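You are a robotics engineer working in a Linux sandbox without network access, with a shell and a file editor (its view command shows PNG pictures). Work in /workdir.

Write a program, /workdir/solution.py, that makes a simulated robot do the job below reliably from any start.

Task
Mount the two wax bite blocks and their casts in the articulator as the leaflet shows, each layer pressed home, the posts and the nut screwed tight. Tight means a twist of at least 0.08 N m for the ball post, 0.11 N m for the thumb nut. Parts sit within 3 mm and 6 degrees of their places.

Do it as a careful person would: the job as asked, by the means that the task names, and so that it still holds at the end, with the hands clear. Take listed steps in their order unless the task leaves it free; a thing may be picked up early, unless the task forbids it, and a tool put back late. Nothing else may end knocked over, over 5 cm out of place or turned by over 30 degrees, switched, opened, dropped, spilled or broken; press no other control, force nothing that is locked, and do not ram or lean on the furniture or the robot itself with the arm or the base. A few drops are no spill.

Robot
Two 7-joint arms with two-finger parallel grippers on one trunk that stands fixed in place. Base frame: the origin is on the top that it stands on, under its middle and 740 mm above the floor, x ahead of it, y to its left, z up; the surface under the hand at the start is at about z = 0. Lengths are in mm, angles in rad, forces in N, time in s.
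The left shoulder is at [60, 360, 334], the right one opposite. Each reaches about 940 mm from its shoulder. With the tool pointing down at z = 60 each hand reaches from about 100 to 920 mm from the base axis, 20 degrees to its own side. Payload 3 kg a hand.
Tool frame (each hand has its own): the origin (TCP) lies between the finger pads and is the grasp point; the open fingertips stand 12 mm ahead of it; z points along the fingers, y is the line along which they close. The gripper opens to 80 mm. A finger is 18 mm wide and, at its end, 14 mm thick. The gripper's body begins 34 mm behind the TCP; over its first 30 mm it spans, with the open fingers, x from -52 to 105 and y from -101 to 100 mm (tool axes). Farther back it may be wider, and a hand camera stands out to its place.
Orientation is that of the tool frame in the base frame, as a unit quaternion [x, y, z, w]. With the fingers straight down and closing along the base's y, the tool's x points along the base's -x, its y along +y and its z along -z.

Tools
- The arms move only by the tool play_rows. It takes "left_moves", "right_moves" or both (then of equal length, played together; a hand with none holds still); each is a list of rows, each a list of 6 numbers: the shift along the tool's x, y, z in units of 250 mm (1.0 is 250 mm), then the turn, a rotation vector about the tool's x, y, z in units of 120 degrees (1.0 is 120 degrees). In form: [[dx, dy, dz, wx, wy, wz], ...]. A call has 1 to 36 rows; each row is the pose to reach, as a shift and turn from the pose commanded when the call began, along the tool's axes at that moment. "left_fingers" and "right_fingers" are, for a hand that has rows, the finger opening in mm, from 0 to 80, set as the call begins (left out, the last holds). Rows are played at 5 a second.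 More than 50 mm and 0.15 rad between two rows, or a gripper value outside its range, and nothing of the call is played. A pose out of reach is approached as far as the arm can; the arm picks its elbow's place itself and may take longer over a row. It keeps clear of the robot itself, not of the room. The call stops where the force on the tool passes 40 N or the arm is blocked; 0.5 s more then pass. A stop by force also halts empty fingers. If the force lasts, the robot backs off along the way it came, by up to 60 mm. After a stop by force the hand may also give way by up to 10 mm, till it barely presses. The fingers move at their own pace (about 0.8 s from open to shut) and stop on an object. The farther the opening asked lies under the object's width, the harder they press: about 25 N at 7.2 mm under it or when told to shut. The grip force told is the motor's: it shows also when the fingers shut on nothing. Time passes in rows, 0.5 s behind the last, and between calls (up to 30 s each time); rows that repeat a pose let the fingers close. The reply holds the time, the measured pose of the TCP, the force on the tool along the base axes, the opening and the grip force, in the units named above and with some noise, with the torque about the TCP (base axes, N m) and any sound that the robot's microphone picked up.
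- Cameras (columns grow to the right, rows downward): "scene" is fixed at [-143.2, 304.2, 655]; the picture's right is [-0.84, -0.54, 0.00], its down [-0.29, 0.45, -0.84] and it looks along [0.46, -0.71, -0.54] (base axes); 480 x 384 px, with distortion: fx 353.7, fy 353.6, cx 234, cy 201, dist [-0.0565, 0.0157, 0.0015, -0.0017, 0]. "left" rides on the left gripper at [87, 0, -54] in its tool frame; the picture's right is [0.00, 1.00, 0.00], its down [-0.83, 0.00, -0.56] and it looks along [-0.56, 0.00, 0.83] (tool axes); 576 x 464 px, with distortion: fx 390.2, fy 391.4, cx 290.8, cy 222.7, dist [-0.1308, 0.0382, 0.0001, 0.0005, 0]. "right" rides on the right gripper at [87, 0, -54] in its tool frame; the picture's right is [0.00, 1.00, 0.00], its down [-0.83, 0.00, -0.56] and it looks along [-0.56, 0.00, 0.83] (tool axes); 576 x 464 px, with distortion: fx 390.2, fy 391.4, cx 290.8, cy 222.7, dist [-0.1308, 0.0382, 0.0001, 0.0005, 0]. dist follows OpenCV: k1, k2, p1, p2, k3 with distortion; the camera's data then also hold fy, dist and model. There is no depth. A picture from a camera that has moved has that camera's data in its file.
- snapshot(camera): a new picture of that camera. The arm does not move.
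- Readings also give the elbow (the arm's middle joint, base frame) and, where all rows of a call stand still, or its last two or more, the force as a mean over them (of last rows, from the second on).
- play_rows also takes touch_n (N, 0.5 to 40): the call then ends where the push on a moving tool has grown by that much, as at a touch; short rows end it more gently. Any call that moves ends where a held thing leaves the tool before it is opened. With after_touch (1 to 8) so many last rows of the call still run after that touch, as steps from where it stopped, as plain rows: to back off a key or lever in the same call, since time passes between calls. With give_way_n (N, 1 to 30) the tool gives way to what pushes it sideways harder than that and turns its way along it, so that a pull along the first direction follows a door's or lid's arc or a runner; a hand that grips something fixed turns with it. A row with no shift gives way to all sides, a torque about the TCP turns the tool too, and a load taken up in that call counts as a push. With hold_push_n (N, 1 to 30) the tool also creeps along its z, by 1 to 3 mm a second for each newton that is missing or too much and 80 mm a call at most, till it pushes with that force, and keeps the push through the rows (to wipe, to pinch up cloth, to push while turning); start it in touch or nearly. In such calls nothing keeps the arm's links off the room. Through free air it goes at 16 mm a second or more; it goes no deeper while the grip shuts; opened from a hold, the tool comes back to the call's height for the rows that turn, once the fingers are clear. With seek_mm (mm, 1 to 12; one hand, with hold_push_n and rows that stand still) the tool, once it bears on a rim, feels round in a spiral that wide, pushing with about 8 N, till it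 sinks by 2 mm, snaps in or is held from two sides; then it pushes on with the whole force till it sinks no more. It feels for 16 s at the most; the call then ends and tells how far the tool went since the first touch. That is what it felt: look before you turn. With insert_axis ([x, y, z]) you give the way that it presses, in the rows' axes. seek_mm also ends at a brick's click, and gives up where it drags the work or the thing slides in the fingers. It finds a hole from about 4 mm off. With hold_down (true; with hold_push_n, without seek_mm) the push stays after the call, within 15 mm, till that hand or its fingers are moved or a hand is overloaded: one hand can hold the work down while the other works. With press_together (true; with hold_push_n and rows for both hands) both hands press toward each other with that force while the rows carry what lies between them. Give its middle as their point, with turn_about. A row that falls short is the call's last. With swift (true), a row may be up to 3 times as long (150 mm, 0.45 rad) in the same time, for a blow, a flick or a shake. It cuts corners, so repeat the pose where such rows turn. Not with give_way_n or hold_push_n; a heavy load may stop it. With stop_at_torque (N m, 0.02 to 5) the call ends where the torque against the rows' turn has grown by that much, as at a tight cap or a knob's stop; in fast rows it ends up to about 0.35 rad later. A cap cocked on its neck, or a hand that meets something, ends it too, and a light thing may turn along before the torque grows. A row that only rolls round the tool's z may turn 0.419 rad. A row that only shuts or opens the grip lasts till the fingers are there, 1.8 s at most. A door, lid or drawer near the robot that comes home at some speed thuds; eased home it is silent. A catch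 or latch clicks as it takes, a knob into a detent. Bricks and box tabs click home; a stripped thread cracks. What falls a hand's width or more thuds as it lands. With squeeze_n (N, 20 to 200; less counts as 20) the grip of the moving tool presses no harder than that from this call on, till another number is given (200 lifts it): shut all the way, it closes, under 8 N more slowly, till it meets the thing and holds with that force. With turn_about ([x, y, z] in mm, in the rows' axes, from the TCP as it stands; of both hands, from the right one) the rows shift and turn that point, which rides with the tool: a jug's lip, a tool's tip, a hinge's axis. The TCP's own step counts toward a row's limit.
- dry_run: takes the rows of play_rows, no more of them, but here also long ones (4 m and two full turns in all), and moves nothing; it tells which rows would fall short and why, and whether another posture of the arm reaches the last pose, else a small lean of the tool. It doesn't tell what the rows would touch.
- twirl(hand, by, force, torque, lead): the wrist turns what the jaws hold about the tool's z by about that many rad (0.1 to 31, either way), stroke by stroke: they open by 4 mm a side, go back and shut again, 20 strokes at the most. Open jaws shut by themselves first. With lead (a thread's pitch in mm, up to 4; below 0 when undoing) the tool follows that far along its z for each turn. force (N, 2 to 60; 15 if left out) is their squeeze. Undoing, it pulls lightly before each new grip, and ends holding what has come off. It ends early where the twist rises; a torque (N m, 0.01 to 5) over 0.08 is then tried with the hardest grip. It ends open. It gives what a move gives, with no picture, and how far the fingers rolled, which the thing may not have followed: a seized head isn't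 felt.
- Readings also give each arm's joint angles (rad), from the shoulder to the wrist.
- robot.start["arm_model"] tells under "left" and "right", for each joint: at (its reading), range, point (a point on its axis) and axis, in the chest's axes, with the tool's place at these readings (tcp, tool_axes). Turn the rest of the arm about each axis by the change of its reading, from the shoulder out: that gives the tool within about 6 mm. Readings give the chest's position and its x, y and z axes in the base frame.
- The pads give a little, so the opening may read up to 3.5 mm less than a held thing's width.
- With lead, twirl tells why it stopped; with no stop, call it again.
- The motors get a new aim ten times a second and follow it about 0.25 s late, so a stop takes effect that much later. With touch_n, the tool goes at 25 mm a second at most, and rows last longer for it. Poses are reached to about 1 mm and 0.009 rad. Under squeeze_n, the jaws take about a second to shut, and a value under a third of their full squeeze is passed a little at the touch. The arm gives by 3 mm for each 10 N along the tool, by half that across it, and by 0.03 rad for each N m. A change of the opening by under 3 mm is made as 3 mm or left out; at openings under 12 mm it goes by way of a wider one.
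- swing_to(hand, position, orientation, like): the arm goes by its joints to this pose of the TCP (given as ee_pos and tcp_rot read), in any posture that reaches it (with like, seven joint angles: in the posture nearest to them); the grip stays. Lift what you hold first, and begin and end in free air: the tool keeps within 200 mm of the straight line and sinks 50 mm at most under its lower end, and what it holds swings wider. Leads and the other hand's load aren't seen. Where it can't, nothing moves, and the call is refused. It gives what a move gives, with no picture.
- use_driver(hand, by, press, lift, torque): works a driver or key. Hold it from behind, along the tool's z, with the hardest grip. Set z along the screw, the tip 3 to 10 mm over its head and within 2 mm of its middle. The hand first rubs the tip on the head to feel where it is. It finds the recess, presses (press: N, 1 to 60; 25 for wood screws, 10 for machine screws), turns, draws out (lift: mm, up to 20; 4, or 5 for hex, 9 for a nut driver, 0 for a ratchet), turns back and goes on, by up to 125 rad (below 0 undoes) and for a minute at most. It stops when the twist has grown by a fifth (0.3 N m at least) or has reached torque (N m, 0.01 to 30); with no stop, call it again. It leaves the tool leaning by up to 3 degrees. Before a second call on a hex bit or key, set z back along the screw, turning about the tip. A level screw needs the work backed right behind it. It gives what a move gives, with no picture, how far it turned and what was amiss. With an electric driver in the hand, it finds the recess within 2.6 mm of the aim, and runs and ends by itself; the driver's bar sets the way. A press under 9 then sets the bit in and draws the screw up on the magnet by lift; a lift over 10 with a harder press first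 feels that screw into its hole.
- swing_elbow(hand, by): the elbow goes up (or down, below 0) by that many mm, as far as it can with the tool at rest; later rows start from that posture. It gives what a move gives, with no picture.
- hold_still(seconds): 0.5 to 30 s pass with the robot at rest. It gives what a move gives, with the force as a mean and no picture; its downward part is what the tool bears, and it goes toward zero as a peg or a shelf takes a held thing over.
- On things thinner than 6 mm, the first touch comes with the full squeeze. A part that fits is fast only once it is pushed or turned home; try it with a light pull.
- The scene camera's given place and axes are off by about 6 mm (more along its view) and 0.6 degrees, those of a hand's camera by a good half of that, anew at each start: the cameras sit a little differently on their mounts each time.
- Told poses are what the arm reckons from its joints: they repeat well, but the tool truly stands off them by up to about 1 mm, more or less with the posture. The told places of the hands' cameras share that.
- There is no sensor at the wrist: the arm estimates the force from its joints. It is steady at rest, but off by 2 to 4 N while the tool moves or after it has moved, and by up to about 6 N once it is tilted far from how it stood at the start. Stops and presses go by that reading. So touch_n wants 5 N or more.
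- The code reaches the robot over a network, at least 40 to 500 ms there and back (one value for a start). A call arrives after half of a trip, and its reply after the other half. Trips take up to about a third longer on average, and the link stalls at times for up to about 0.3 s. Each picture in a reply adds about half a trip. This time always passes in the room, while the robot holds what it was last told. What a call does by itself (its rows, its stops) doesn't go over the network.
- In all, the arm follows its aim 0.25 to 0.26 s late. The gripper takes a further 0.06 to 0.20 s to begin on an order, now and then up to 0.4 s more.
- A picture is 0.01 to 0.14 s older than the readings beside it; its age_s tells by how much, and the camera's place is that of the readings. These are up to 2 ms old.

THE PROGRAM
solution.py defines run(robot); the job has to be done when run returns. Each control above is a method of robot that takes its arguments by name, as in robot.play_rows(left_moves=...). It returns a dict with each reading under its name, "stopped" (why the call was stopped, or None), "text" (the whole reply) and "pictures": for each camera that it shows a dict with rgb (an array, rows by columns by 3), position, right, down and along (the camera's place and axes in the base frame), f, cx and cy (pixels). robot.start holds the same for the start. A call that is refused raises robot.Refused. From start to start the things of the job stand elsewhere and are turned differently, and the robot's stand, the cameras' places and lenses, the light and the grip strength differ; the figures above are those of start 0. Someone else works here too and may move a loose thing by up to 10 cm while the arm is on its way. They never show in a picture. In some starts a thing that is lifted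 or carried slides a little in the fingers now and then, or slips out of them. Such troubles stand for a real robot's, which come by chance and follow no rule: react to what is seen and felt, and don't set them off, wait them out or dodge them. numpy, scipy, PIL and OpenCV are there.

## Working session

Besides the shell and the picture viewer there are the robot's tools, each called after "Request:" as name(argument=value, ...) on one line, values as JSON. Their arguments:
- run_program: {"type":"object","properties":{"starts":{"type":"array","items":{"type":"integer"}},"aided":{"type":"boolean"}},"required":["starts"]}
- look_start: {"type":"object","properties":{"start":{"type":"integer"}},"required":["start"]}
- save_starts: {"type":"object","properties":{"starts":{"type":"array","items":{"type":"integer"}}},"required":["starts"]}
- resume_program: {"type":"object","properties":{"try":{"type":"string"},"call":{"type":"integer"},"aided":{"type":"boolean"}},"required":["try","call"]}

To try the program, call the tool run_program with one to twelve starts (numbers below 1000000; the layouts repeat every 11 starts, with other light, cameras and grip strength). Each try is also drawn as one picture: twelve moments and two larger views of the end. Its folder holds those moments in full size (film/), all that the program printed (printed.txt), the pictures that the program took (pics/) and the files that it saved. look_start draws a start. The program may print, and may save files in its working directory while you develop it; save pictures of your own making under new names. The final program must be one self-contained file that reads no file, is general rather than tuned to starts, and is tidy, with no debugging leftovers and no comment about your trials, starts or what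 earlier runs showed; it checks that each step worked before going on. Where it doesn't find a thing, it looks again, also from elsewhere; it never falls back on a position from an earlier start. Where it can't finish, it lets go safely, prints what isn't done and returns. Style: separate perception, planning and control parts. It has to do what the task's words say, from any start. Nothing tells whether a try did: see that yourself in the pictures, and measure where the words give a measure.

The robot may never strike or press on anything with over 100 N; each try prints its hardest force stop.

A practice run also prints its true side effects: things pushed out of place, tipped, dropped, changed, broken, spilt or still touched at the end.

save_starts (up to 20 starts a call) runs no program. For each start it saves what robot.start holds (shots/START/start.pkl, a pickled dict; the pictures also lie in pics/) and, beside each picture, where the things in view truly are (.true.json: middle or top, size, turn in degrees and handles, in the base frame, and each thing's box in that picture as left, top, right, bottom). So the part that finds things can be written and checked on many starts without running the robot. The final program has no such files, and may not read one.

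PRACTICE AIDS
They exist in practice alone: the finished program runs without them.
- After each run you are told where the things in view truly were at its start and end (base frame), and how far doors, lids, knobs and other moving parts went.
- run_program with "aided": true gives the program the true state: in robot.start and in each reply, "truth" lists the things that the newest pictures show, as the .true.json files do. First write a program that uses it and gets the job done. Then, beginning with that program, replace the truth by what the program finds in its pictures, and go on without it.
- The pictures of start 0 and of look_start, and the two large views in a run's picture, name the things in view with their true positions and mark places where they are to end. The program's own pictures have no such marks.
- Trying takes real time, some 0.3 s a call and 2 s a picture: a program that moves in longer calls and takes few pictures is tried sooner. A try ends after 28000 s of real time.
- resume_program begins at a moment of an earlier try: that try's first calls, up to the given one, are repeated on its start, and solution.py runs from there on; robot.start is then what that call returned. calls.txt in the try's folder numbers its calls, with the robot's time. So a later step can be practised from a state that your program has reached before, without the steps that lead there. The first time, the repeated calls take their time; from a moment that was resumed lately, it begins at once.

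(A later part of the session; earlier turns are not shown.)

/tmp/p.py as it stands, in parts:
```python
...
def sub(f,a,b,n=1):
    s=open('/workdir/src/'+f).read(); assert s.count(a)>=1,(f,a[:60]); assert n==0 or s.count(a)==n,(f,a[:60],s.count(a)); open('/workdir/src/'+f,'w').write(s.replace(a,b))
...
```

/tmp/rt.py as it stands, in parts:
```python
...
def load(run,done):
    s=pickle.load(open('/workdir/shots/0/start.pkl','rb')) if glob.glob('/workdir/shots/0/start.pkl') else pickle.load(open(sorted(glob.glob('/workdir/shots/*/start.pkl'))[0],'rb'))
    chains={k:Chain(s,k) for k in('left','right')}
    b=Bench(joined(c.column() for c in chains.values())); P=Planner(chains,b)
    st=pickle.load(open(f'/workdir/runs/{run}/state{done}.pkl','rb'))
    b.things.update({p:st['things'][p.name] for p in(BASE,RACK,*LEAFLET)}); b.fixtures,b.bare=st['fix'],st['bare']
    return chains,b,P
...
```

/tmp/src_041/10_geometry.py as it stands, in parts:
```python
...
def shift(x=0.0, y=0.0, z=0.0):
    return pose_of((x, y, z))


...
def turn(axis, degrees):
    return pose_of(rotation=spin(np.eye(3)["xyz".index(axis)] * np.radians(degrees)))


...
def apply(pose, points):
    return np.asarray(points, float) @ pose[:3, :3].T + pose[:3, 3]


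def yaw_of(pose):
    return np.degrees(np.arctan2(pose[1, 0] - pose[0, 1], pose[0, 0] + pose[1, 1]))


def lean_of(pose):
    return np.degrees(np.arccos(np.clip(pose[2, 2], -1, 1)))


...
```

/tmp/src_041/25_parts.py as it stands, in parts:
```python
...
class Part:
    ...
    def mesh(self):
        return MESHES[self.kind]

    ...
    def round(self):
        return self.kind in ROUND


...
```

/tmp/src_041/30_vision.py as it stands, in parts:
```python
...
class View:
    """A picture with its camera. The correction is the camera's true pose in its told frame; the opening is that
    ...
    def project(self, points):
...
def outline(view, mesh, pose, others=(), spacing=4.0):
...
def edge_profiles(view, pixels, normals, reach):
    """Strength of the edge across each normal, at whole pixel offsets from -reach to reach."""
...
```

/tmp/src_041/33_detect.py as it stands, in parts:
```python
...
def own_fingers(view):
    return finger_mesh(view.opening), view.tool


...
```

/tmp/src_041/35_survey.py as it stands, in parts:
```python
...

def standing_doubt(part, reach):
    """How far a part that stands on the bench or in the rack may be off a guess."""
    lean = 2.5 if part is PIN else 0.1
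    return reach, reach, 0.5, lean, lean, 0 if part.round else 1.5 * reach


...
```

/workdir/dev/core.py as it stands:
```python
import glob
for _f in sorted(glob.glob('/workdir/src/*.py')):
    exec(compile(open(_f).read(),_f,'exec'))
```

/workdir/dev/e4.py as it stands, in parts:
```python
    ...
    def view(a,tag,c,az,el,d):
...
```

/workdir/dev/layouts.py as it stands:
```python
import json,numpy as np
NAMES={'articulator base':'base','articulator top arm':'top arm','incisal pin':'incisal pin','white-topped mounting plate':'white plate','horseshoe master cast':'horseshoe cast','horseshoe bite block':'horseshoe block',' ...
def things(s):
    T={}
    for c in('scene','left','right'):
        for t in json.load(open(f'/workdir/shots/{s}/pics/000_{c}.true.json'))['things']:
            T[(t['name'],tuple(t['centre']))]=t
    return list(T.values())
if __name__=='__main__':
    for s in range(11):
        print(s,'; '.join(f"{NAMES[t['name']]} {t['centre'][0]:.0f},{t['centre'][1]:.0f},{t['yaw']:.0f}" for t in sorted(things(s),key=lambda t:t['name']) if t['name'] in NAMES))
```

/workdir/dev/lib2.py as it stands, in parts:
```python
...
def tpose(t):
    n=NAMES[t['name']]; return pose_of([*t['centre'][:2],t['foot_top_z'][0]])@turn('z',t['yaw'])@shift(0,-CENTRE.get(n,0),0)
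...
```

```bash
cd /workdir; cat > /tmp/pin2.py <<'E'
import pickle,sys; sys.path.insert(0,'/workdir/dev')
from core import *
from lib2 import tpose,NAMES
from PIL import Image
np.set_printoptions(precision=1,suppress=True,linewidth=200)
ims=[]
for run in sys.argv[1:]:
  L=pickle.load(open(f'/workdir/runs/{run}/log.pkl','rb')); k=0
  for i,l in enumerate(L):
    fs=[f for f in l['fits'] if len(f[1])==1 and len(f[1][0])==5 and f[1][0].shape[1]==14 and f[0] in('measure_held',)]
    ta=[f for f in l['fits'] if f[0]=='locate' and len(f[1])==len(TOP_ARM.mesh.lofts)]
    if not fs or not ta: continue
    v=View(l['pic'],l['cor'],l['w']); t=[t for t in l['truth'] or [] if t['name']=='incisal pin']; tt=[t for t in l['truth'] if t['name']=='top arm']
    P=fs[-1][3]; A=ta[-1][3]; hole=apply(A,(*PEG,17)); 
    Rt=turn('z',-yaw_of(v.tool))[:3,:3]
    th=apply(tpose(tt[0]),(*PEG,17)) if tt else hole*0
    print(run,l['n'],'pin mid fit-truth',Rt@(apply(P,(0,0,63.5))-t[0]['centre']) if t else None,'axis',Rt[:2,:2]@np.degrees(P[:2,2]),'true tilt',t and t[0].get('tilt'),'tip-hole',Rt@(P[:3,3]-hole),'hole fit-truth',Rt@(hole-th))
    k+=1
    if k in(1,3):
      im=np.ascontiguousarray(l['pic']['rgb'][...,:3]).copy(); o=outline(v,PIN.mesh,P,[own_fingers(v)],3); o2=outline(v,TOP_ARM.mesh,A,[own_fingers(v),(PIN.mesh,P)],3)
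      c=v.project(hole).astype(int); x0=c[0]-30; y0=c[1]-40
      crop=cv2.resize(im[y0:y0+70,x0:x0+60],None,fx=5,fy=5,interpolation=cv2.INTER_CUBIC)
      for p in np.vstack([o.pixels,o2.pixels]): cv2.circle(crop,tuple(np.rint((p-(x0,y0)+.5)*5-.5).astype(int)),1,(255,0,0),-1)
      ims.append(crop)
ims=ims[:8]+[ims[0]*0]*(8-len(ims))
Image.fromarray(np.vstack([np.hstack(ims[:4]),np.hstack(ims[4:8])])).save('/tmp/a.png')
E
python /tmp/pin2.py 043_start52 043_start53 043_start54 043_start55 043_start56 043_start57 043_start58
```

```text
043_start52 786 pin mid fit-truth [-0.1  0.8 -1.3] axis [1.1 0.3] true tilt 1 tip-hole [-2.3 -0.9  6.8] hole fit-truth [ 457.1 -355.3  136.4]
043_start52 796 pin mid fit-truth [-0.1 -0.2 -1.3] axis [-0.1 -0. ] true tilt 2 tip-hole [1.4 0.9 7.7] hole fit-truth [ 474.7 -330.9  136.6]
043_start52 806 pin mid fit-truth [-0.   0.6 -0.6] axis [-0.1 -0. ] true tilt 2 tip-hole [0.8 1.4 8.2] hole fit-truth [ 474.7 -330.2  136.6]
043_start52 874 pin mid fit-truth [-0.8  0.7 -1.4] axis [0.8 0.1] true tilt 2 tip-hole [-2.9  0.5  8.6] hole fit-truth [ 472.1 -334.   136.6]
043_start52 885 pin mid fit-truth [-0.5  0.3 -1.3] axis [-0.1 -0. ] true tilt 2 tip-hole [1.3 1.3 8.5] hole fit-truth [ 478.8 -324.2  136.7]
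043_start52 896 pin mid fit-truth [-0.4  0.1 -0.5] axis [0.7 0. ] true tilt 2 tip-hole [-1.4  0.3  8.4] hole fit-truth [ 478.3 -324.9  136.6]
043_start52 948 pin mid fit-truth [-1.   0.5 -1. ] axis [-0.4  0.3] true tilt 3 tip-hole [ 0.7 -0.3 10.8] hole fit-truth [ 478.9 -323.7  136.6]
043_start52 959 pin mid fit-truth [-1.4  0.1 -1.1] axis [ 1.1 -0.1] true tilt 1 tip-hole [-2.9  1.6  9.3] hole fit-truth [ 487.6 -311.5  137.1]
043_start53 683 pin mid fit-truth [-0.7  1.2 -1.1] axis [-0.8  0.1] true tilt 3 tip-hole [-0.1 -0.3 10.8] hole fit-truth [213.5 170.7 136.6]
043_start53 694 pin mid fit-truth [-0.5  0.5  0.3] axis [-0.5  0.6] true tilt 2 tip-hole [ 0.8 -0.9  8.9] hole fit-truth [219.1 163.  136.9]
043_start53 704 pin mid fit-truth [-0.6  0.8 -0.5] axis [-0.2 -0.2] true tilt 1 tip-hole [0.6 1.5 8.2] hole fit-truth [190.  196.  136.8]
043_start53 754 pin mid fit-truth [ 0.6  0.5 -0.3] axis [ 0.3 -0.3] true tilt 1 tip-hole [-0.3  0.7  8.1] hole fit-truth [207.2 178.  137. ]
043_start53 764 pin mid fit-truth [ 1.2  0.7 -1.4] axis [0.  0.3] true tilt 1 tip-hole [ 0.9 -0.1  8.4] hole fit-truth [215.6 167.6 136.8]
043_start54 694 pin mid fit-truth [3.2 2.  0.2] axis [1.  0.6] true tilt 3 tip-hole [ 2.   1.5 12.3] hole fit-truth [ -5.3 275.8 135.4]
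043_start54 703 pin mid fit-truth [-1.1 -3.8  0.5] axis [0.  0.3] true tilt 2 tip-hole [-1.  -0.1  8.6] hole fit-truth [ 160.3 -224.6  135.4]
043_start54 712 pin mid fit-truth [ 2.8 -3.2  0.6] axis [-0.1  0.4] true tilt 3 tip-hole [-0.5 -0.5  8.8] hole fit-truth [275.1 -18.5 135.3]
043_start55 950 pin mid fit-truth [-1.8 -0.9 -0.3] axis [ 0.9 -0.7] true tilt 1 tip-hole [-1.5 -0.1  9.2] hole fit-truth [ 499.9 -285.   136. ]
043_start55 960 pin mid fit-truth [-1.2 -0.7 -1.6] axis [-0.   0.5] true tilt 2 tip-hole [ 0.6 -2.3  7.9] hole fit-truth [ 466.6 -336.7  135.9]
043_start55 970 pin mid fit-truth [-2.6 -0.3 -0.7] axis [ 0.5 -0. ] true tilt 2 tip-hole [-1.2 -1.4  8.7] hole fit-truth [ 486.4 -306.9  136.1]
043_start55 1023 pin mid fit-truth [-2.4 -1.2 -0.7] axis [1.  0.2] true tilt 1 tip-hole [-3.3 -1.   9.8] hole fit-truth [ 492.3 -297.6  136. ]
043_start55 1033 pin mid fit-truth [-2.2 -1.3 -1. ] axis [-0.5  0.2] true tilt 2 tip-hole [ 0.9 -1.1  8.5] hole fit-truth [ 493.8 -294.9  135.9]
043_start55 1043 pin mid fit-truth [-1.7 -0.9 -1. ] axis [-0.3 -0.2] true tilt 2 tip-hole [ 1.2 -0.5  8.4] hole fit-truth [ 509.5 -266.6  136.2]
043_start56 849 pin mid fit-truth [ 0.9 -1.3 -0.3] axis [-0.6 -0.4] true tilt 1 tip-hole [0.4 0.5 9.4] hole fit-truth [194.6 164.8 136.8]
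043_start57 820 pin mid fit-truth [-1.   0.3 -0.1] axis [-0.4 -0.1] true tilt 0 tip-hole [ 0.1 -0.7  9.7] hole fit-truth [180.1 182.5 135.7]
043_start58 859 pin mid fit-truth [ 2.2  1.  -1.5] axis [ 0.6 -0.6] true tilt 1 tip-hole [3.6 0.7 9. ] hole fit-truth [-248.6 -136.7  135. ]
```

View /tmp/a.png

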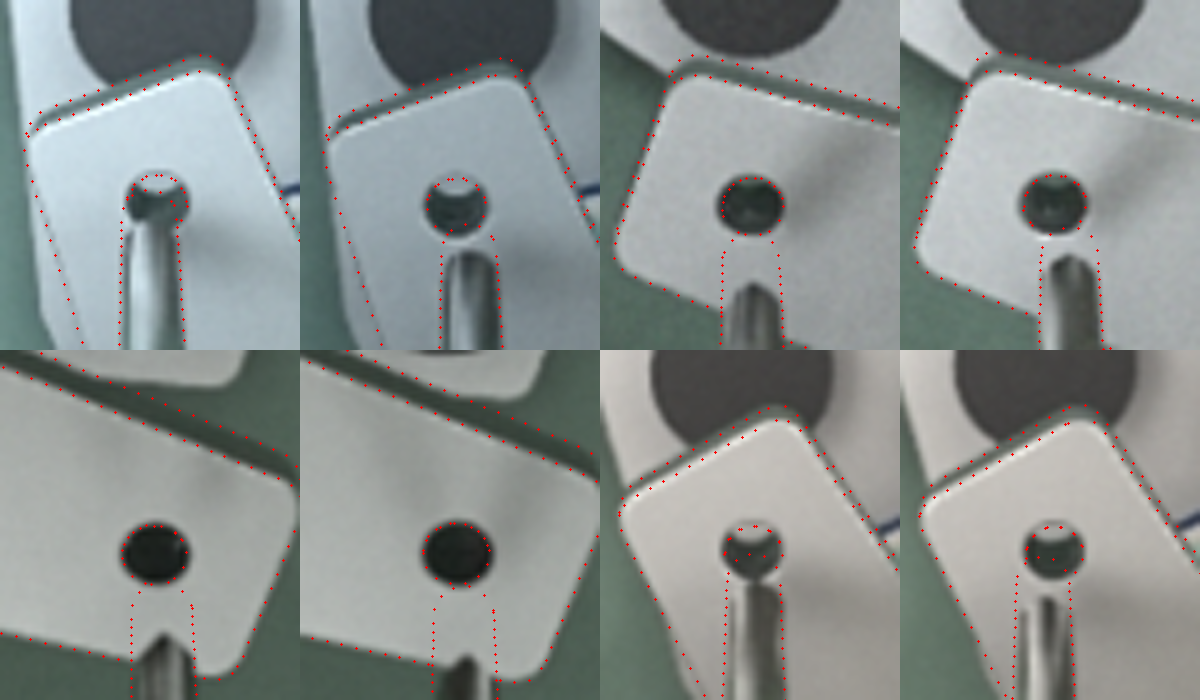

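```bash
cd /workdir; cat src/30_vision.py
```

```text
# ----------------------------------------------------------------------------------------------
# Perception, part 1: pictures, and the fit of a mesh to the edges in them
# ----------------------------------------------------------------------------------------------

CAMERA_MOUNT = pose_of((87.0, 0.0, -54.0), Rotation.from_matrix(
    [[0, -0.8266, -0.5628], [1, 0, 0], [0, -0.5628, 0.8266]]).as_matrix())


class View:
    """A picture with its camera. The correction is the camera's true pose in its told frame; the opening is that
    of the fingers which show in it."""

    def __init__(self, picture, correction, opening):
        axes = np.array([picture["right"], picture["down"], picture["along"]], float).T
        told = pose_of(picture["position"], Rotation.from_matrix(axes).as_matrix())
        self.camera = told @ correction
        self.tool = told @ inverse(CAMERA_MOUNT)
        self.opening = opening
        self.rgb = np.asarray(picture["rgb"])[..., :3].astype(np.float32)
        self.focal = np.array([picture["f"], picture.get("fy", picture["f"])], float)
        self.centre = np.array([picture["cx"], picture["cy"]], float)
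        self.lens = np.array(picture.get("dist", np.zeros(5)), float)
        self.size = np.array(self.rgb.shape[1::-1])
        self.tones = cv2.GaussianBlur(np.sqrt(self.rgb + 8) * 20, (0, 0), 0.6)

    def project(self, points):
        local = apply(inverse(self.camera), points)
        x, y = np.moveaxis(np.clip(local[..., :2] / np.maximum(local[..., 2:], 1.0), -1.5, 1.5), -1, 0)
        k1, k2, p1, p2, k3 = self.lens
        r2 = x * x + y * y
        radial = 1 + r2 * (k1 + r2 * (k2 + r2 * k3))
        bent = np.stack([x * radial + 2 * p1 * x * y + p2 * (r2 + 2 * x * x),
                         y * radial + 2 * p2 * x * y + p1 * (r2 + 2 * y * y)], -1)
        return bent * self.focal + self.centre

    def rays(self, pixels):
        matrix = np.array([[self.focal[0], 0, self.centre[0]], [0, self.focal[1], self.centre[1]], [0, 0, 1]])
        flat = cv2.undistortPoints(np.asarray(pixels, float).reshape(-1, 1, 2), matrix, self.lens)[:, 0]
        return unit(np.c_[flat, np.ones(len(flat))] @ self.camera[:3, :3].T)

    def on_plane(self, pixels, z):
        rays, origin = self.rays(pixels), self.camera[:3, 3]
        return origin + rays * ((z - origin[2]) / np.minimum(rays[:, 2:], -1e-3))

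    def inside(self, pixels, margin=3):
        return ((pixels >= margin) & (pixels <= self.size - 1 - margin)).all(-1)

    def hidden(self, points, bodies):
        """Which points have one of the (mesh, pose) bodies between them and the camera."""
        origin = self.camera[:3, 3]
        rays = (points - origin).astype(np.float32)
        limit = 1 + 0.6 / np.linalg.norm(rays, axis=1, keepdims=True)
        hidden = np.zeros(len(points), bool)
        for mesh, pose in bodies:
            corners = (apply(pose, mesh.points) - origin)[mesh.faces]
            corners = corners[np.linalg.det(corners) < -1e-3]
            a, b, c = (rays @ row.T for row in np.linalg.inv(corners).astype(np.float32).transpose(2, 0, 1))
            hidden |= ((np.minimum(np.minimum(a, b), c) > 0) & (a + b + c > limit)).any(1)
        return hidden


def sample(image, pixels):
    pixels = pixels.astype(np.float32)
    return cv2.remap(image, pixels[..., 0], pixels[..., 1], cv2.INTER_LINEAR, borderMode=cv2.BORDER_REPLICATE)


@dataclass
class Outline:
    """Points on the edges of a mesh that a view should show."""
    edges: np.ndarray
    shares: np.ndarray
    points: np.ndarray
    pixels: np.ndarray
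    normals: np.ndarray


def outline(view, mesh, pose, others=(), spacing=4.0):
    eye = apply(inverse(pose), view.camera[:3, 3])
    facing = (((eye - mesh.points[mesh.faces[:, 0]]) * mesh.normals).sum(1) > 0)[mesh.edge_faces]
    edges = mesh.edges[(facing[:, 0] != facing[:, 1]) | (mesh.creases & facing.all(1))]
    ends = view.project(apply(pose, mesh.points))[edges]
    lengths = np.linalg.norm(ends[:, 1] - ends[:, 0], axis=1)
    reached = np.cumsum(lengths)
    spacing = min(spacing, reached[-1] / 24)
    marks = np.arange(spacing / 2, reached[-1], spacing)
    index = np.searchsorted(reached, marks)
    edges, shares = edges[index], (1 - (reached[index] - marks) / lengths[index])[:, None]
    first, second = mesh.points[edges].transpose(1, 0, 2)
    points = first + shares * (second - first)
    pixels = view.project(apply(pose, points))
    along = unit(view.project(apply(pose, points + unit(second - first) * 0.2)) - pixels)
    keep = view.inside(pixels, 4)
    keep[keep] = ~view.hidden(apply(pose, points[keep]), [(mesh, pose), *others])
    return Outline(edges[keep], shares[keep], points[keep], pixels[keep], along[keep, ::-1] * (1, -1))


def edge_profiles(view, pixels, normals, reach):
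    """Strength of the edge across each normal, at whole pixel offsets from -reach to reach."""
    across = pixels[:, None] + normals[:, None] * np.arange(-reach - 1, reach + 2)[:, None]
    along = (normals[:, ::-1] * (1, -1))[:, None]
    tones = sum(sample(view.tones, across + along * step) for step in (-1.5, 0, 1.5)) / 3
    slope = (tones[:, 2:] - tones[:, :-2]) / 2
    grey = slope.mean(-1, keepdims=True)
    strength = np.sqrt(grey[..., 0] ** 2 + 3 * ((slope - grey) ** 2).mean(-1))
    return strength * view.inside(across[:, 1:-1], 1)


def edge_peaks(profiles):
    """Offsets, to a fraction of a pixel, and weights (0 to 1) of the edges in the profiles."""
    left, middle, right = profiles[:, :-2], profiles[:, 1:-1], profiles[:, 2:]
    peak = (middle > left) & (middle >= right)
    fraction = np.where(peak, (left - right) / np.minimum(2 * (left - 2 * middle + right), -1e-6), 0)
    offsets = np.arange(middle.shape[1]) - middle.shape[1] // 2 + fraction
    nearby = maximum_filter1d(middle, 7, axis=1)
    return offsets, peak * middle ** 2 / (middle ** 2 + 9) * middle / np.maximum(nearby, 1e-6)


def nudge(step):
    """Pose of a small step: three shifts, then three turns in degrees."""
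    return pose_of(step[:3], spin(np.radians(step[3:])))


@dataclass
class Fit:
    pose: np.ndarray
    support: float = 0.0
    count: int = 0
    spread: np.ndarray = field(default_factory=lambda: np.full(6, np.inf))


def fit_edges(scenes, pose, doubt, frame=None, search=True):
    """Move a mesh from a guessed pose onto the edges of the pictures.

    A scene is (view, mesh, bodies that may hide it). Doubt is the standard deviation of the guess for
    three shifts and three turns in the given frame, by default the mesh's own.
    """
    frame = pose if frame is None else frame
    local, doubt = inverse(frame) @ pose, np.maximum(np.asarray(doubt, float), 1e-4)

    def measure(step, reach, spacing):
        moved, slopes, profiles = frame @ nudge(step) @ local, [], []
        for view, mesh, others in scenes:
            line = outline(view, mesh, moved, others, spacing)
            if len(line.points):
                poses = [frame @ nudge(step + 0.01 * way) @ local for way in np.eye(6)]
                moves = np.stack([view.project(apply(p, line.points)) - line.pixels for p in poses], 1) / 0.01
                slopes.append((moves * line.normals[:, None]).sum(-1) * doubt)
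                span = reach or int(np.clip(2.5 * np.linalg.norm(slopes[-1], axis=1).max(), 8, 60))
                profiles.append(edge_profiles(view, line.pixels, line.normals, span))
        if sum(map(len, slopes)) < 12:
            return None, None
        width = max(profile.shape[1] for profile in profiles)
        return np.vstack(slopes), np.vstack([np.pad(p, ((0, 0), ((width - p.shape[1]) // 2,) * 2)) for p in profiles])

    step = np.zeros(6)
    for stage, widths in enumerate(((3.0, 2.0, 1.5), (1.5, 1.0, 1.0), (1.0, 0.8, 0.8))):
        if stage == 0 and search:
            slopes, profiles = measure(step, None, 6.0)
            if slopes is None:
                return Fit(pose)
            step = doubt * search_edges(slopes, edge_peaks(profiles)[1])
        slopes, profiles = measure(step, 9, 3.0)
        if slopes is None:
            return Fit(pose)
        change, support, covariance = settle_edges(slopes, *edge_peaks(profiles), step / doubt, widths)
        step = step + doubt * change
    return Fit(rigid(frame @ nudge(step) @ local), support, len(slopes), doubt * np.sqrt(np.diag(covariance)))


def search_edges(slopes, weights):
    """The step, in units of doubt, that brings most outline points onto edges; found by a narrowing random search."""
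    random, middle, rows = np.random.default_rng(0), weights.shape[1] // 2, np.arange(len(weights))
    best, sway = np.zeros((1, 6)), np.median(np.linalg.norm(slopes, axis=1))
    for scale, tries in ((1.2, 4000), (0.35, 60), (0.12, 60), (0.05, 60)):
        blur = float(np.clip(0.3 * scale * sway, 1.0, 4.0))
        merit = np.minimum(gaussian_filter1d(weights ** 2, blur, axis=1, mode="constant") * blur * 2.5, 1.0)
        steps = np.vstack([best, (best[:, None] + scale * random.standard_normal((len(best), tries, 6))).reshape(-1, 6)])
        columns = np.clip(np.rint(steps @ slopes.T).astype(int) + middle, 0, 2 * middle)
        score = merit[rows, columns].mean(1) - 0.004 * (steps ** 2).sum(1)
        best = steps[np.argsort(-score)[:30]]
    return best[0]


def settle_edges(slopes, offsets, weights, start, widths):
    """Least squares with soft matches between outline points and edges, in units of doubt."""
    change = np.zeros(6)
    for width in np.repeat(widths, 3):
        match = weights * np.exp(-0.5 * ((offsets - (slopes @ change)[:, None]) / width) ** 2)
        found = match.sum(1)
        target = (match * offsets).sum(1) / np.maximum(found, 1e-9)
        trust = found / (found + 0.25) / max(1.0, len(slopes) / 60) / (0.6 * width) ** 2
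        normal = slopes.T @ (slopes * trust[:, None]) + np.eye(6)
        change = np.linalg.solve(normal, slopes.T @ (trust * target) - start)
    near = np.abs(offsets - (slopes @ change)[:, None]) < 1.5
    return change, float((weights * near).max(1).mean()), np.linalg.inv(normal)
```

```bash
cd /workdir; for r in runs/0[2-4]*; do f=$r/trace.txt; [ -f $f ] || continue; n=$(grep -c '=====' $f); s=$(grep -E 'SETBACK|thud|left the tool|leaves|slid|slip' $f | grep -v 'pin does not go' | cut -c1-110 | head -4 | tr '\n' '|'); echo "${r#runs/} n=$n $s"; done | cut -c1-420 | grep -v 'n=0'
```

```text
032_start22 n=6 [70 141s] SETBACK the hand touched something on its way down to the white-topped plate|[90 195s] SETBACK the hand touched something on its way down to the white-topped plate|[152 351s] SETBACK the right arm cannot go down there|[255 621s] SETBACK there is no room to take the white-topped plate and put it on|
032_start23 n=14 [126 207s] SETBACK the palate bite block is not where it was|[578 1383s] SETBACK the left arm cannot get there|
032_start24 n=10 [38 80s]    ! stopped in row 12 (left hand): the held thing left the tool; the commanded pose is now the measu|[38 80s] SETBACK the white-topped plate was held back as it was lifted|[40 83s] SETBACK the white-topped plate slipped out of the fingers|[177 340s] SETBACK the left arm cannot go down there|
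032_start27 n=13 [543 1346s] SETBACK the articulator is not where it was|[559 1373s] SETBACK not found: the articulator base|
034_start40 n=7 [205 348s] SETBACK there is no free way for the left arm|[212 364s] SETBACK the spot for the first ball post is not free|[230 393s] SETBACK not found: the second ball post|[244 417s] SETBACK not found: the second ball post|
034_start44 n=12 [624 1739s] SETBACK the top arm is not where it was|[630 1753s] SETBACK the spot for the incisal pin is not free|[649 1786s] SETBACK not found: the articulator base|[663 1814s] SETBACK not found: the articulator base|
034_start46 n=18 [535 1289s] SETBACK the articulator is not where it was|[565 1346s] SETBACK the articulator is not where it was|[594 1398s] SETBACK the articulator is not where it was|[623 1455s] SETBACK the articulator is not where it was|
034_start49 n=19 [272 550s] SETBACK the left arm cannot get there|[525 1311s] SETBACK the articulator is not where it was|[554 1369s] SETBACK the articulator is not where it was|[583 1427s] SETBACK the articulator is not where it was|
043_start52 n=15 [166 311s]    ! stopped in row 3 (right hand): the held thing left the tool; the commanded pose is now the mea|[170 317s] SETBACK the palate bite block is not where it was|[847 1996s] SETBACK not found: the incisal pin|
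043_start53 n=13 [431 958s] SETBACK the left arm cannot get there|
043_start54 n=14 [451 1114s]    ! stopped in row 8 (left hand): the held thing left the tool; the commanded pose is now the mea|[451 1114s] SETBACK the top arm was held back as it was lifted|[451 1114s] SETBACK the top arm slipped out of the fingers|[759 1924s]    ! heard: thud, thud | stopped (left hand): the held thing left the tool; the commanded pose is |
043_start55 n=13 
043_start56 n=13 [806 1798s] SETBACK the thumb nut is not down on its seat|
043_start57 n=13 [777 1814s] SETBACK the thumb nut is not down on its seat|
043_start58 n=13 [34 74s] SETBACK the white-topped plate is not where it was|
043_start59 n=8 [342 713s] SETBACK the second ball post touched something on its way|[350 742s] SETBACK the spot for the second ball post is not free|[369 768s] SETBACK not found: the second ball post|[383 792s] SETBACK not found: the second ball post|
```

```bash
cd /workdir; grep -A40 '===== second ball' runs/043_start59/trace.txt | cut -c1-200 | head -40
```

```text
[328 677s] ===== second ball post
[328 677s] towards_mounting second ball post . -> <second ball post 0.5 r w18 y120 t10 r0 > r w18 y100 t10 r0 @[ 464.6 -435.5   12.2  -93.4    0. ]>
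[328 677s] take second ball post r w18 y120 t10 r0
[333 693s]      fit locate s=0.86 n=314 d=[ 0.1  0.6 -0.2 -0.   0.   0.1]
[333 693s]      fit locate s=0.82 n=120 d=[ 0.  -0.1  0.1  0.  -0.1 -0. ]
[336 700s]    grasp w=17.2 f=36.0
[341 712s] put_on r w18 y100 t10 r0
[342 713s]    ! stopped in row 5 (right hand): the force on the tool changed by as much as was asked; the commanded pose now lies on the row's line, as far along as the tool got
[342 713s] SETBACK the second ball post touched something on its way
[342 713s] come_clear
[343 715s] set_down [ 232.4 -688.1    5.9   83.4    0. ] r w18 y120 t10 r0
[348 724s]      fit measure_held s=0.57 n=159 d=[ 0.5  0.1 -1.3 -1.2  0.3 -0. ]
[348 724s]      fit locate s=0.87 n=297 d=[-0.1  0.   0.   0.   0.  -0. ]
[349 725s]    ! stopped in row 2 (right hand): the force on the tool changed by as much as was asked; the commanded pose now lies on the row's line, as far along as the tool got
[350 742s]    ! the right tool went since the first touch: [0.3, 0.4, -2.0]
[350 742s] SETBACK the spot for the second ball post is not free
[351 743s]    ! stopped in row 2 (right hand): the force on the tool changed by as much as was asked; the commanded pose now lies on the row's line, as far along as the tool got
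[354 750s] survey (white-topped plate, horseshoe cast, horseshoe bite block, palate bite block, keyed cast, blue-topped plate, first ball post)
[369 768s] SETBACK not found: the second ball post
[383 792s] SETBACK not found: the second ball post
[397 816s] SETBACK not found: the second ball post
```

```bash
cd /workdir; python - <<'E'
import pickle
L=pickle.load(open('runs/043_start59/log.pkl','rb'))
for i,l in enumerate(L):
    if 330<l['n']<365: print(i,l['n'],l['side'],[(t['centre'],t.get('tilt'),t.get('size')) for t in l['truth'] if 'post' in t['name'] and 'holder' not in t['name']])
E
sed -n '336,353p' runs/043_start59/calls.txt | cut -c1-170; grep -B8 -A14 'thud, thud' runs/043_start54/trace.txt | cut -c1-220; grep -B3 -A8 'left the tool' runs/043_start52/trace.txt | cut -c1-200;  grep -B3 -A16 -m1 'left the tool' runs/043_start54/trace.txt | cut -c1-200
```

```text
41 333 right [([460.0, -535.0, 71.0], 0, [18.0, 18.0, 116.0]), ([233.0, -688.0, 64.0], 0, [18.0, 18.0, 116.0])]
42 348 right [([461.0, -532.0, 71.0], 0, [18.0, 18.0, 116.0]), ([233.0, -689.0, 92.0], 1, [18.0, 18.0, 116.0])]
43 357 left [([461.0, -532.0, 71.0], 0, [18.0, 18.0, 116.0]), ([213.0, -503.0, 9.0], 90, [18.0, 18.0, 116.0])]
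44 359 left [([461.0, -532.0, 71.0], 0, [18.0, 18.0, 116.0]), ([213.0, -503.0, 9.0], 90, [18.0, 18.0, 116.0])]
45 361 left [([461.0, -532.0, 71.0], 0, [18.0, 18.0, 116.0]), ([213.0, -503.0, 9.0], 90, [18.0, 18.0, 116.0])]
336 700.0 s play_rows
337 702.9 s play_rows
338 706.1 s play_rows
339 709.1 s swing_to
340 711.5 s play_rows
341 711.6 s dry_run
342 713.2 s play_rows
343 715.0 s play_rows
344 718.1 s play_rows
345 721.1 s swing_to
346 723.5 s play_rows
347 723.6 s dry_run
348 723.6 s snapshot
349 724.7 s play_rows
350 741.8 s play_rows
351 742.8 s play_rows
352 744.6 s play_rows
353 747.6 s play_rows
[730 1844s]    press over floor 7.3:-2(1) 6.2:-1(2) 4.7:0(2) 4.7:3(1) 4.7:4(1) 4.7:6(1)
[734 1854s] survey (white-topped plate, horseshoe cast, horseshoe bite block, palate bite block, keyed cast, blue-topped plate, first ball post, second ball post, incisal table, top arm, thumb nut)
[748 1880s] ===== incisal pin
[748 1880s] towards_mounting incisal pin . -> <incisal pin 0.1 l w14 y220 t-7 r0 > l w14 y200 t-7 r0 @[ 219.5 -168.2   25.2  -93.1    0.1]>
[748 1880s] take incisal pin l w14 y220 t-7 r0
[753 1905s]      fit locate s=0.93 n=256 d=[ 0.8 -0.1 -0.4  0.   0.  -0. ]
[753 1905s]      fit locate s=0.85 n=133 d=[-0.2  0.7 -0.6  5.8 -2.7 -0. ]
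[756 1913s]    grasp w=12.9 f=37.2
[759 1924s]    ! heard: thud, thud | stopped (left hand): the held thing left the tool; the commanded pose is now the measured one
[759 1924s] SETBACK the left arm was stopped on its way
[759 1924s] come_clear
[759 1924s] SETBACK the incisal pin slipped out of the fingers
[759 1924s] survey (white-topped plate, horseshoe cast, horseshoe bite block, palate bite block, keyed cast, blue-topped plate, first ball post, second ball post, incisal table, top arm, thumb nut)
[773 1946s] SETBACK not found: the incisal pin
[787 1974s] SETBACK not found: the incisal pin
[801 2003s] SETBACK not found: the incisal pin
[157 298s]      fit measure_held s=0.40 n=451 d=[ 0.9  0.5 -0.6  0.7 -1.9  0.9]
[157 298s]      fit locate_articulator s=0.65 n=951 d=[ 0.2  0.3  0.1 -0.  -0.  -0. ]
[159 302s]    ! heard: pop
[166 311s]    ! stopped in row 3 (right hand): the held thing left the tool; the commanded pose is now the measured one
[166 311s]    press over floor 7.7:0(0) 7.3:1(0) 7.1:2(0) 5.3:2(1) 4.9:4(2) 0.3:-4(2)
[167 312s] lower [ 402.9 -475.7   91.8   -2.1  159.9] -> -2.75
[170 317s]      fit locate_articulator s=0.71 n=794 d=[-0.4 -1.1 -0.6  0.1 -0.   0. ]
[170 317s]      fit locate s=0.40 n=360 d=[-0.3  0.1 12.9 -3.3 -4.9 -3.8]
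[170 317s] SETBACK the palate bite block is not where it was
[170 317s] come_clear
[171 321s] survey (white-topped plate, horseshoe cast, horseshoe bite block)
[186 341s] ===== palate bite block
[440 1086s] take top arm l w32 y270 t0 r0
[447 1103s]      fit locate s=0.90 n=649 d=[-0.6  0.5  0.1 -0.1 -0.   0.1]
[450 1112s]    grasp w=31.5 f=37.7
[451 1114s]    ! stopped in row 8 (left hand): the held thing left the tool; the commanded pose is now the measured one
[451 1114s] SETBACK the top arm was held back as it was lifted
[451 1114s] come_clear
[451 1114s] SETBACK the top arm slipped out of the fingers
[453 1119s] survey (white-topped plate, horseshoe cast, horseshoe bite block, palate bite block, keyed cast, blue-topped plate, first ball post, second ball post, incisal table)
[468 1143s] ===== top arm
[468 1143s] towards_mounting top arm . -> <top arm 2.3 l w32 y270 t0 r0 > l w32 y270 t0 r0 @[ 286.8 -171.4  120.3  -93.4    0.3]>
[468 1143s] take top arm l w32 y270 t0 r0
[474 1164s]      fit locate s=0.89 n=649 d=[-0.6 -0.   0.2 -0.1  0.   0.1]
[477 1172s]    grasp w=31.5 f=38.0
[482 1185s] put_on l w32 y270 t0 r0
[484 1188s]      fit measure_held s=0.82 n=697 d=[ 0.4 -0.  -0.1 -0.1  0.2 -0.3]
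[484 1188s]      fit locate_articulator s=0.64 n=785 d=[-0.7  0.1  0.1 -0.1  0.   0. ]
[495 1206s]    press over floor 7.5:0(0) 6.7:1(0) 5.2:-0(1) 4.4:-1(2) 3.0:-0(2) 2.0:0(1) 0.5:0(1) -0.8:0(0)
[501 1214s]    press over floor 6.7:0(1) 4.8:1(1) 3.5:1(2) 3.5:3(3) 3.3:6(1)
[502 1216s] lower [ 311.4 -172.5  142.6   88.3  179.7] -> 0.33
[505 1222s]      fit locate_articulator s=0.72 n=538 d=[-0.5 -0.4  1.4  0.1 -0.  -0.2]
```

```bash
cd /workdir; cat > /tmp/pin3.py <<'E'
import pickle,sys,glob; sys.path.insert(0,'/workdir/dev')
from core import *
from lib2 import tpose,NAMES
from PIL import Image
np.set_printoptions(precision=1,suppress=True,linewidth=200)
ims=[]
for run in sys.argv[1:]:
  L=pickle.load(open(f'/workdir/runs/{run}/log.pkl','rb')); k=0
  for i,l in enumerate(L):
    fs=[f for f in l['fits'] if len(f[1])==1 and len(f[1][0])==5 and f[1][0].shape[1]==14 and f[0] in('locate',) and f[3][2,3]<15]
    if not fs: continue
    v=View(l['pic'],l['cor'],l['w']); t=[t for t in l['truth'] or [] if t['name']=='incisal pin']; 
    G,P=fs[-1][2],fs[-1][3]
    print(run,l['n'],'truth-hole',np.array(t[0]['centre'])-G[:3,3],'tilt',t[0].get('tilt'),'fit mid-hole',apply(P,(0,0,63.5))-G[:3,3],'foot',P[:3,3]-G[:3,3],'lean',round(lean_of(P),1))
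    k+=1
    if k==1:
      im=np.ascontiguousarray(l['pic']['rgb'][...,:3]).copy(); o=outline(v,PIN.mesh,P,[own_fingers(v),(RACK.mesh,G@shift(z=-6))],5)
      c=v.project(apply(P,(0,0,75))).astype(int); x0=int(np.clip(c[0]-50,0,476)); y0=int(np.clip(c[1]-100,0,264))
      crop=cv2.resize(im[y0:y0+200,x0:x0+100],None,fx=3,fy=3,interpolation=cv2.INTER_CUBIC)
      for p in o.pixels: cv2.circle(crop,tuple(np.rint((p-(x0,y0)+.5)*3-.5).astype(int)),1,(255,0,0),-1)
      ims.append(crop)
Image.fromarray(np.hstack(ims[:4])).save('/tmp/a.png')
E
python /tmp/pin3.py 043_start52 043_start53 043_start54 043_start56 043_start55 043_start57 043_start58
```

```text
043_start52 777 truth-hole [-3.6 -1.2 63. ] tilt 3 fit mid-hole [-3.1 -1.  62.3] foot [-0.2  0.4 -1.1] lean 2.8
043_start52 865 truth-hole [-4.   3.5 63.2] tilt 7 fit mid-hole [-4.2  4.5 60.3] foot [-1.6  0.2 -3. ] lean 4.5
043_start52 939 truth-hole [-5.1  2.9 63.3] tilt 7 fit mid-hole [-4.5  3.7 60.1] foot [-0.8  1.  -3.3] lean 4.1
043_start53 674 truth-hole [-5.4  0.6 63.5] tilt 3 fit mid-hole [-2.8 -1.  60.5] foot [ 2.  -4.7 -2.8] lean 5.5
043_start53 745 truth-hole [ 2.5 -2.7 63. ] tilt 7 fit mid-hole [ 4.5 -3.6 63. ] foot [-0.6  0.1 -0.2] lean 5.7
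043_start54 684 truth-hole [-2.3 -0.7 63.5] tilt 3 fit mid-hole [-2.7 -0.6 60.2] foot [ 2.6 -3.8 -3. ] lean 5.6
043_start54 753 truth-hole [ 6.5 -2.3 63.8] tilt 7 fit mid-hole [ 5.8 -3.1 62.5] foot [-0.7 -0.2 -0.6] lean 6.4
043_start56 839 truth-hole [-3.  -0.2 63.1] tilt 3 fit mid-hole [-3.3 -1.3 62.2] foot [ 0.2  0.1 -1.1] lean 3.4
043_start55 941 truth-hole [-1.7  0.8 62.9] tilt 3 fit mid-hole [-3.2 -0.1 62.2] foot [ 0.1  0.5 -1.2] lean 3.0
043_start55 1014 truth-hole [-3.   4.1 63.1] tilt 6 fit mid-hole [-3.8  3.9 61.8] foot [-0.6 -0.2 -1.5] lean 4.7
043_start57 810 truth-hole [-3.3 -1.6 63.7] tilt 3 fit mid-hole [-3.2 -0.7 62.8] foot [ 0.2  0.1 -0.6] lean 3.2
043_start58 851 truth-hole [-1.4 -0.5 64.4] tilt 3 fit mid-hole [-3.1 -0.7 63.2] foot [ 0.3  0.3 -0.2] lean 3.2
```

View /tmp/a.png

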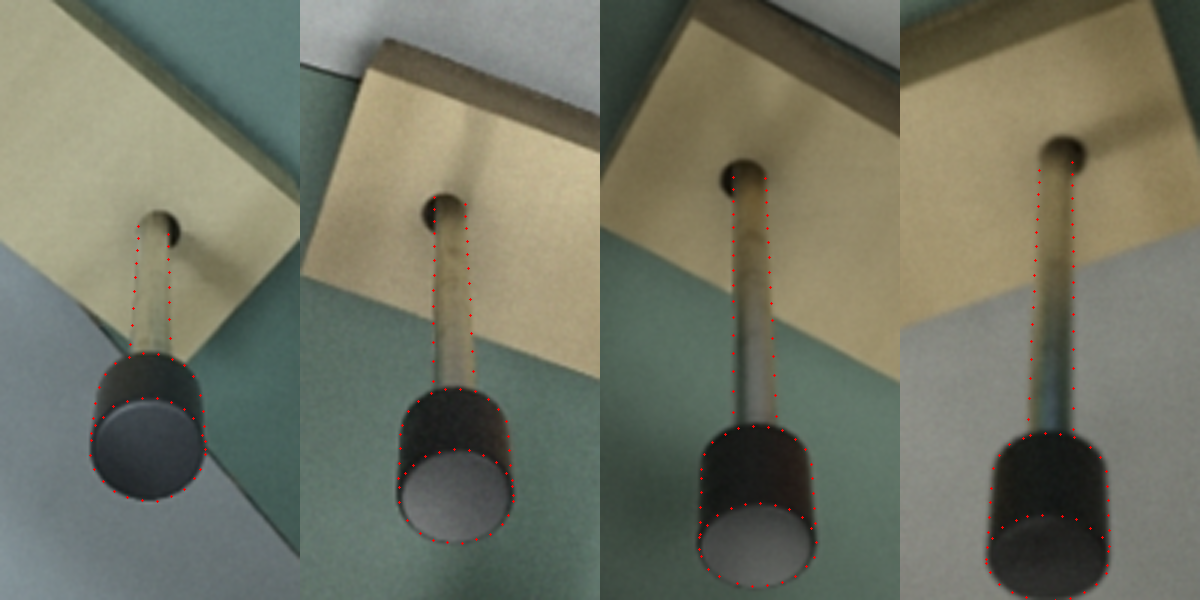

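```bash
cd /workdir; cp -r src /tmp/src_065; cat /tmp/p.py; cat > /tmp/e.py <<'E'
import sys; sys.path.insert(0,'/tmp')
from p import *
f='/workdir/src/35_survey.py'
sub(f,'''def standing_doubt(''','''def measure_tip(view, in_hand):
    """The held pin can swing about the line between the pads; how far it has, only its tip on a plain ground tells."""
    line = outline(view, PIN.mesh, view.tool @ in_hand, spacing=1.0)
    points, normals = (values[line.points[:, 2] < 5.1] for values in (line.points, line.normals))
    normals = normals * np.sign(((view.project(apply(view.tool @ in_hand, points))
                                  - view.project(apply(view.tool @ in_hand, (0, 0, 8)))) * normals).sum(1, keepdims=True))

    def merit(pose):
        profiles = edge_profiles(view, view.project(apply(view.tool @ pose, points)), normals, 7)
        return profiles[:, 7].mean() - profiles[:, 11:].max(1).mean() / 2

    return max((turn("y", swing) @ in_hand for swing in np.arange(-5, 5, 0.1)), key=merit)


def standing_doubt(''')
E
python /tmp/e.py; sed -e 's/P=fs\[-1\]\[3\];/P0=fs[-1][3]; P=v.tool@measure_tip(v,inverse(v.tool)@P0);/' -e 's/k in(1,3)/k in(2,3)/' /tmp/pin2.py > /tmp/pin4.py; python /tmp/pin4.py 043_start52 043_start53 043_start54 043_start55 043_start56 043_start57 043_start58 | sed 's/hole fit.*//'
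```

```text
import re
def sub(f,a,b,n=1):
    s=open('/workdir/src/'+f).read(); assert s.count(a)>=1,(f,a[:60]); assert n==0 or s.count(a)==n,(f,a[:60],s.count(a)); open('/workdir/src/'+f,'w').write(s.replace(a,b))
def cut(f,start,end,new):
    s=open('/workdir/src/'+f).read(); i=s.index(start); j=s.index(end,i) if end else len(s); open('/workdir/src/'+f,'w').write(s[:i]+new+s[j:])Traceback (most recent call last):
  File "/tmp/e.py", line 4, in <module>
    sub(f,'''def standing_doubt(''','''def measure_tip(view, in_hand):
    ~~~^^^^^^^^^^^^^^^^^^^^^^^^^^^^^^^^^^^^^^^^^^^^^^^^^^^^^^^^^^^^^^^
        """The held pin can swing about the line between the pads; how far it has, only its tip on a plain ground tells."""
        ^^^^^^^^^^^^^^^^^^^^^^^^^^^^^^^^^^^^^^^^^^^^^^^^^^^^^^^^^^^^^^^^^^^^^^^^^^^^^^^^^^^^^^^^^^^^^^^^^^^^^^^^^^^^^^^^^^^
    ...<11 lines>...
    
    
    def standing_doubt(''')
    ^^^^^^^^^^^^^^^^^^^^^^^
  File "/tmp/p.py", line 3, in sub
    s=open('/workdir/src/'+f).read(); assert s.count(a)>=1,(f,a[:60]); assert n==0 or s.count(a)==n,(f,a[:60],s.count(a)); open('/workdir/src/'+f,'w').write(s.replace(a,b))
      ~~~~^^^^^^^^^^^^^^^^^^^
FileNotFoundError: [Errno 2] No such file or directory: '/workdir/src//workdir/src/35_survey.py'
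Traceback (most recent call last):
  File "/tmp/pin4.py", line 14, in <module>
    P0=fs[-1][3]; P=v.tool@measure_tip(v,inverse(v.tool)@P0); A=ta[-1][3]; hole=apply(A,(*PEG,17));
                           ^^^^^^^^^^^
NameError: name 'measure_tip' is not defined. Did you mean: 'measure_held'?
```

View /tmp/a.png

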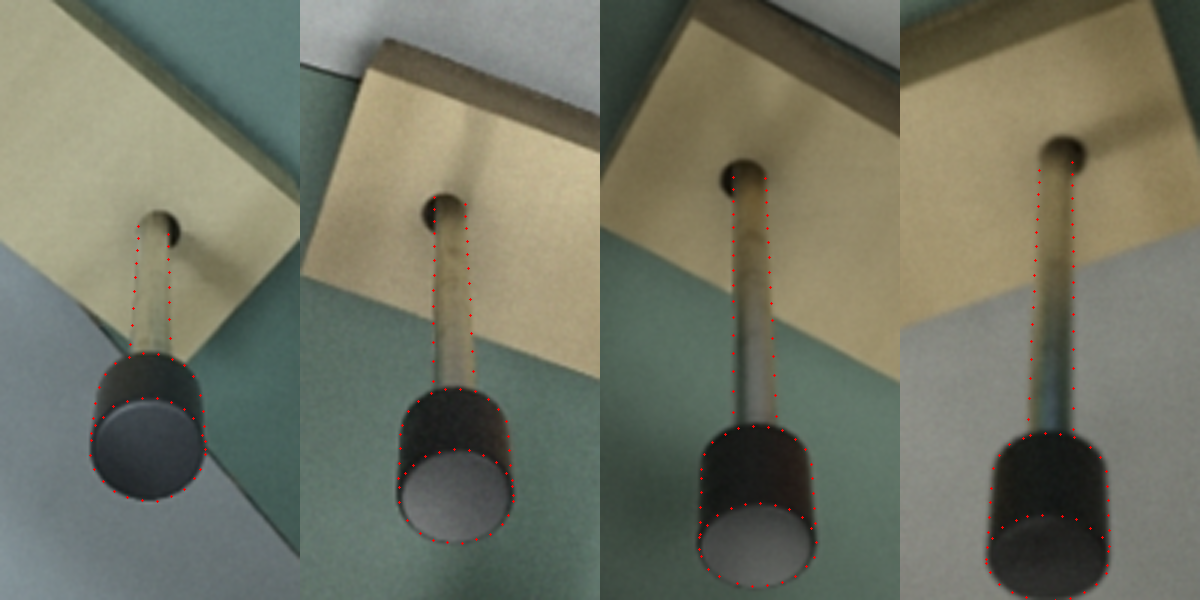

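```bash
cd /workdir; sed -i "s#f='/workdir/src/35_survey.py'#f='35_survey.py'#" /tmp/e.py; python /tmp/e.py; python /tmp/pin4.py 043_start52 043_start53 043_start54 043_start55 043_start56 043_start57 043_start58 | sed 's/hole fit.*//'
```

```text
043_start52 786 pin mid fit-truth [-0.2  0.8 -1.3] axis [1.2 0.3] true tilt 1 tip-hole [-2.5 -0.9  6.8] 
043_start52 796 pin mid fit-truth [ 1.5 -0.2 -1.3] axis [-1.5 -0. ] true tilt 2 tip-hole [4.5 1.  7.7] 
043_start52 806 pin mid fit-truth [ 1.6  0.6 -0.7] axis [-1.5 -0.1] true tilt 2 tip-hole [4.  1.4 8.2] 
043_start52 874 pin mid fit-truth [-0.8  0.7 -1.4] axis [0.8 0.1] true tilt 2 tip-hole [-2.9  0.5  8.6] 
043_start52 885 pin mid fit-truth [ 1.6  0.3 -1.3] axis [-2.  -0.1] true tilt 2 tip-hole [5.5 1.5 8.6] 
043_start52 896 pin mid fit-truth [-1.1  0.  -0.4] axis [1.4 0. ] true tilt 2 tip-hole [-2.9  0.2  8.5] 
043_start52 948 pin mid fit-truth [-3.2  0.4 -1. ] axis [1.6 0.3] true tilt 3 tip-hole [-3.7 -0.4 10.9] 
043_start52 959 pin mid fit-truth [-1.5  0.1 -1.1] axis [ 1.2 -0.1] true tilt 1 tip-hole [-3.1  1.6  9.3] 
043_start53 683 pin mid fit-truth [-3.9  1.4 -0.9] axis [ 2.2 -0.1] true tilt 3 tip-hole [-6.5  0.1 11.1] 
043_start53 694 pin mid fit-truth [-3.7  0.8  0.5] axis [2.6 0.3] true tilt 2 tip-hole [-5.8 -0.3  9.2] 
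043_start53 704 pin mid fit-truth [ 1.1  0.9 -0.5] axis [-1.8 -0.3] true tilt 1 tip-hole [4.1 1.6 8.2] 
043_start53 754 pin mid fit-truth [-1.3  0.5 -0.3] axis [ 2.  -0.3] true tilt 1 tip-hole [-4.1  0.8  8.2] 
043_start53 764 pin mid fit-truth [-1.5  0.9 -1.3] axis [2.4 0.1] true tilt 1 tip-hole [-4.5  0.4  8.5] 
043_start54 694 pin mid fit-truth [4.9 4.6 0.5] axis [-0.7 -1.9] true tilt 3 tip-hole [ 5.6  6.8 12.7] 
043_start54 703 pin mid fit-truth [-1.1 -7.   0.9] axis [0.  3.5] true tilt 2 tip-hole [-0.9 -6.9  9.1] 
043_start54 712 pin mid fit-truth [ 5.5 -5.4  1. ] axis [-2.7  2.6] true tilt 3 tip-hole [ 5.1 -5.1  9.4] 
043_start55 950 pin mid fit-truth [-2.9 -0.9 -0.2] axis [ 1.8 -0.7] true tilt 1 tip-hole [-3.5 -0.2  9.3] 
043_start55 960 pin mid fit-truth [ 0.6 -0.9 -1.6] axis [-1.6  0.6] true tilt 2 tip-hole [ 4.1 -2.6  8. ] 
043_start55 970 pin mid fit-truth [-3.8 -0.3 -0.6] axis [ 1.6 -0.1] true tilt 2 tip-hole [-3.6 -1.4  8.8] 
043_start55 1023 pin mid fit-truth [-2.6 -1.2 -0.7] axis [1.2 0.2] true tilt 1 tip-hole [-3.7 -1.   9.8] 
043_start55 1033 pin mid fit-truth [-4.4 -1.2 -1. ] axis [1.5 0.2] true tilt 2 tip-hole [-3.6 -1.1  8.6] 
043_start55 1043 pin mid fit-truth [-4.  -1.  -0.9] axis [ 1.8 -0.1] true tilt 2 tip-hole [-3.4 -0.7  8.5] 
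043_start56 849 pin mid fit-truth [-3.3 -1.3 -0.1] axis [ 3.2 -0.4] true tilt 1 tip-hole [-8.   0.5  9.7] 
043_start57 820 pin mid fit-truth [-5.1 -0.2  0.1] axis [3.3 0.4] true tilt 0 tip-hole [-8.2 -1.7 10. ] 
043_start58 859 pin mid fit-truth [ 2.3  1.  -1.5] axis [ 0.5 -0.6] true tilt 1 tip-hole [3.8 0.7 9. ] 
```

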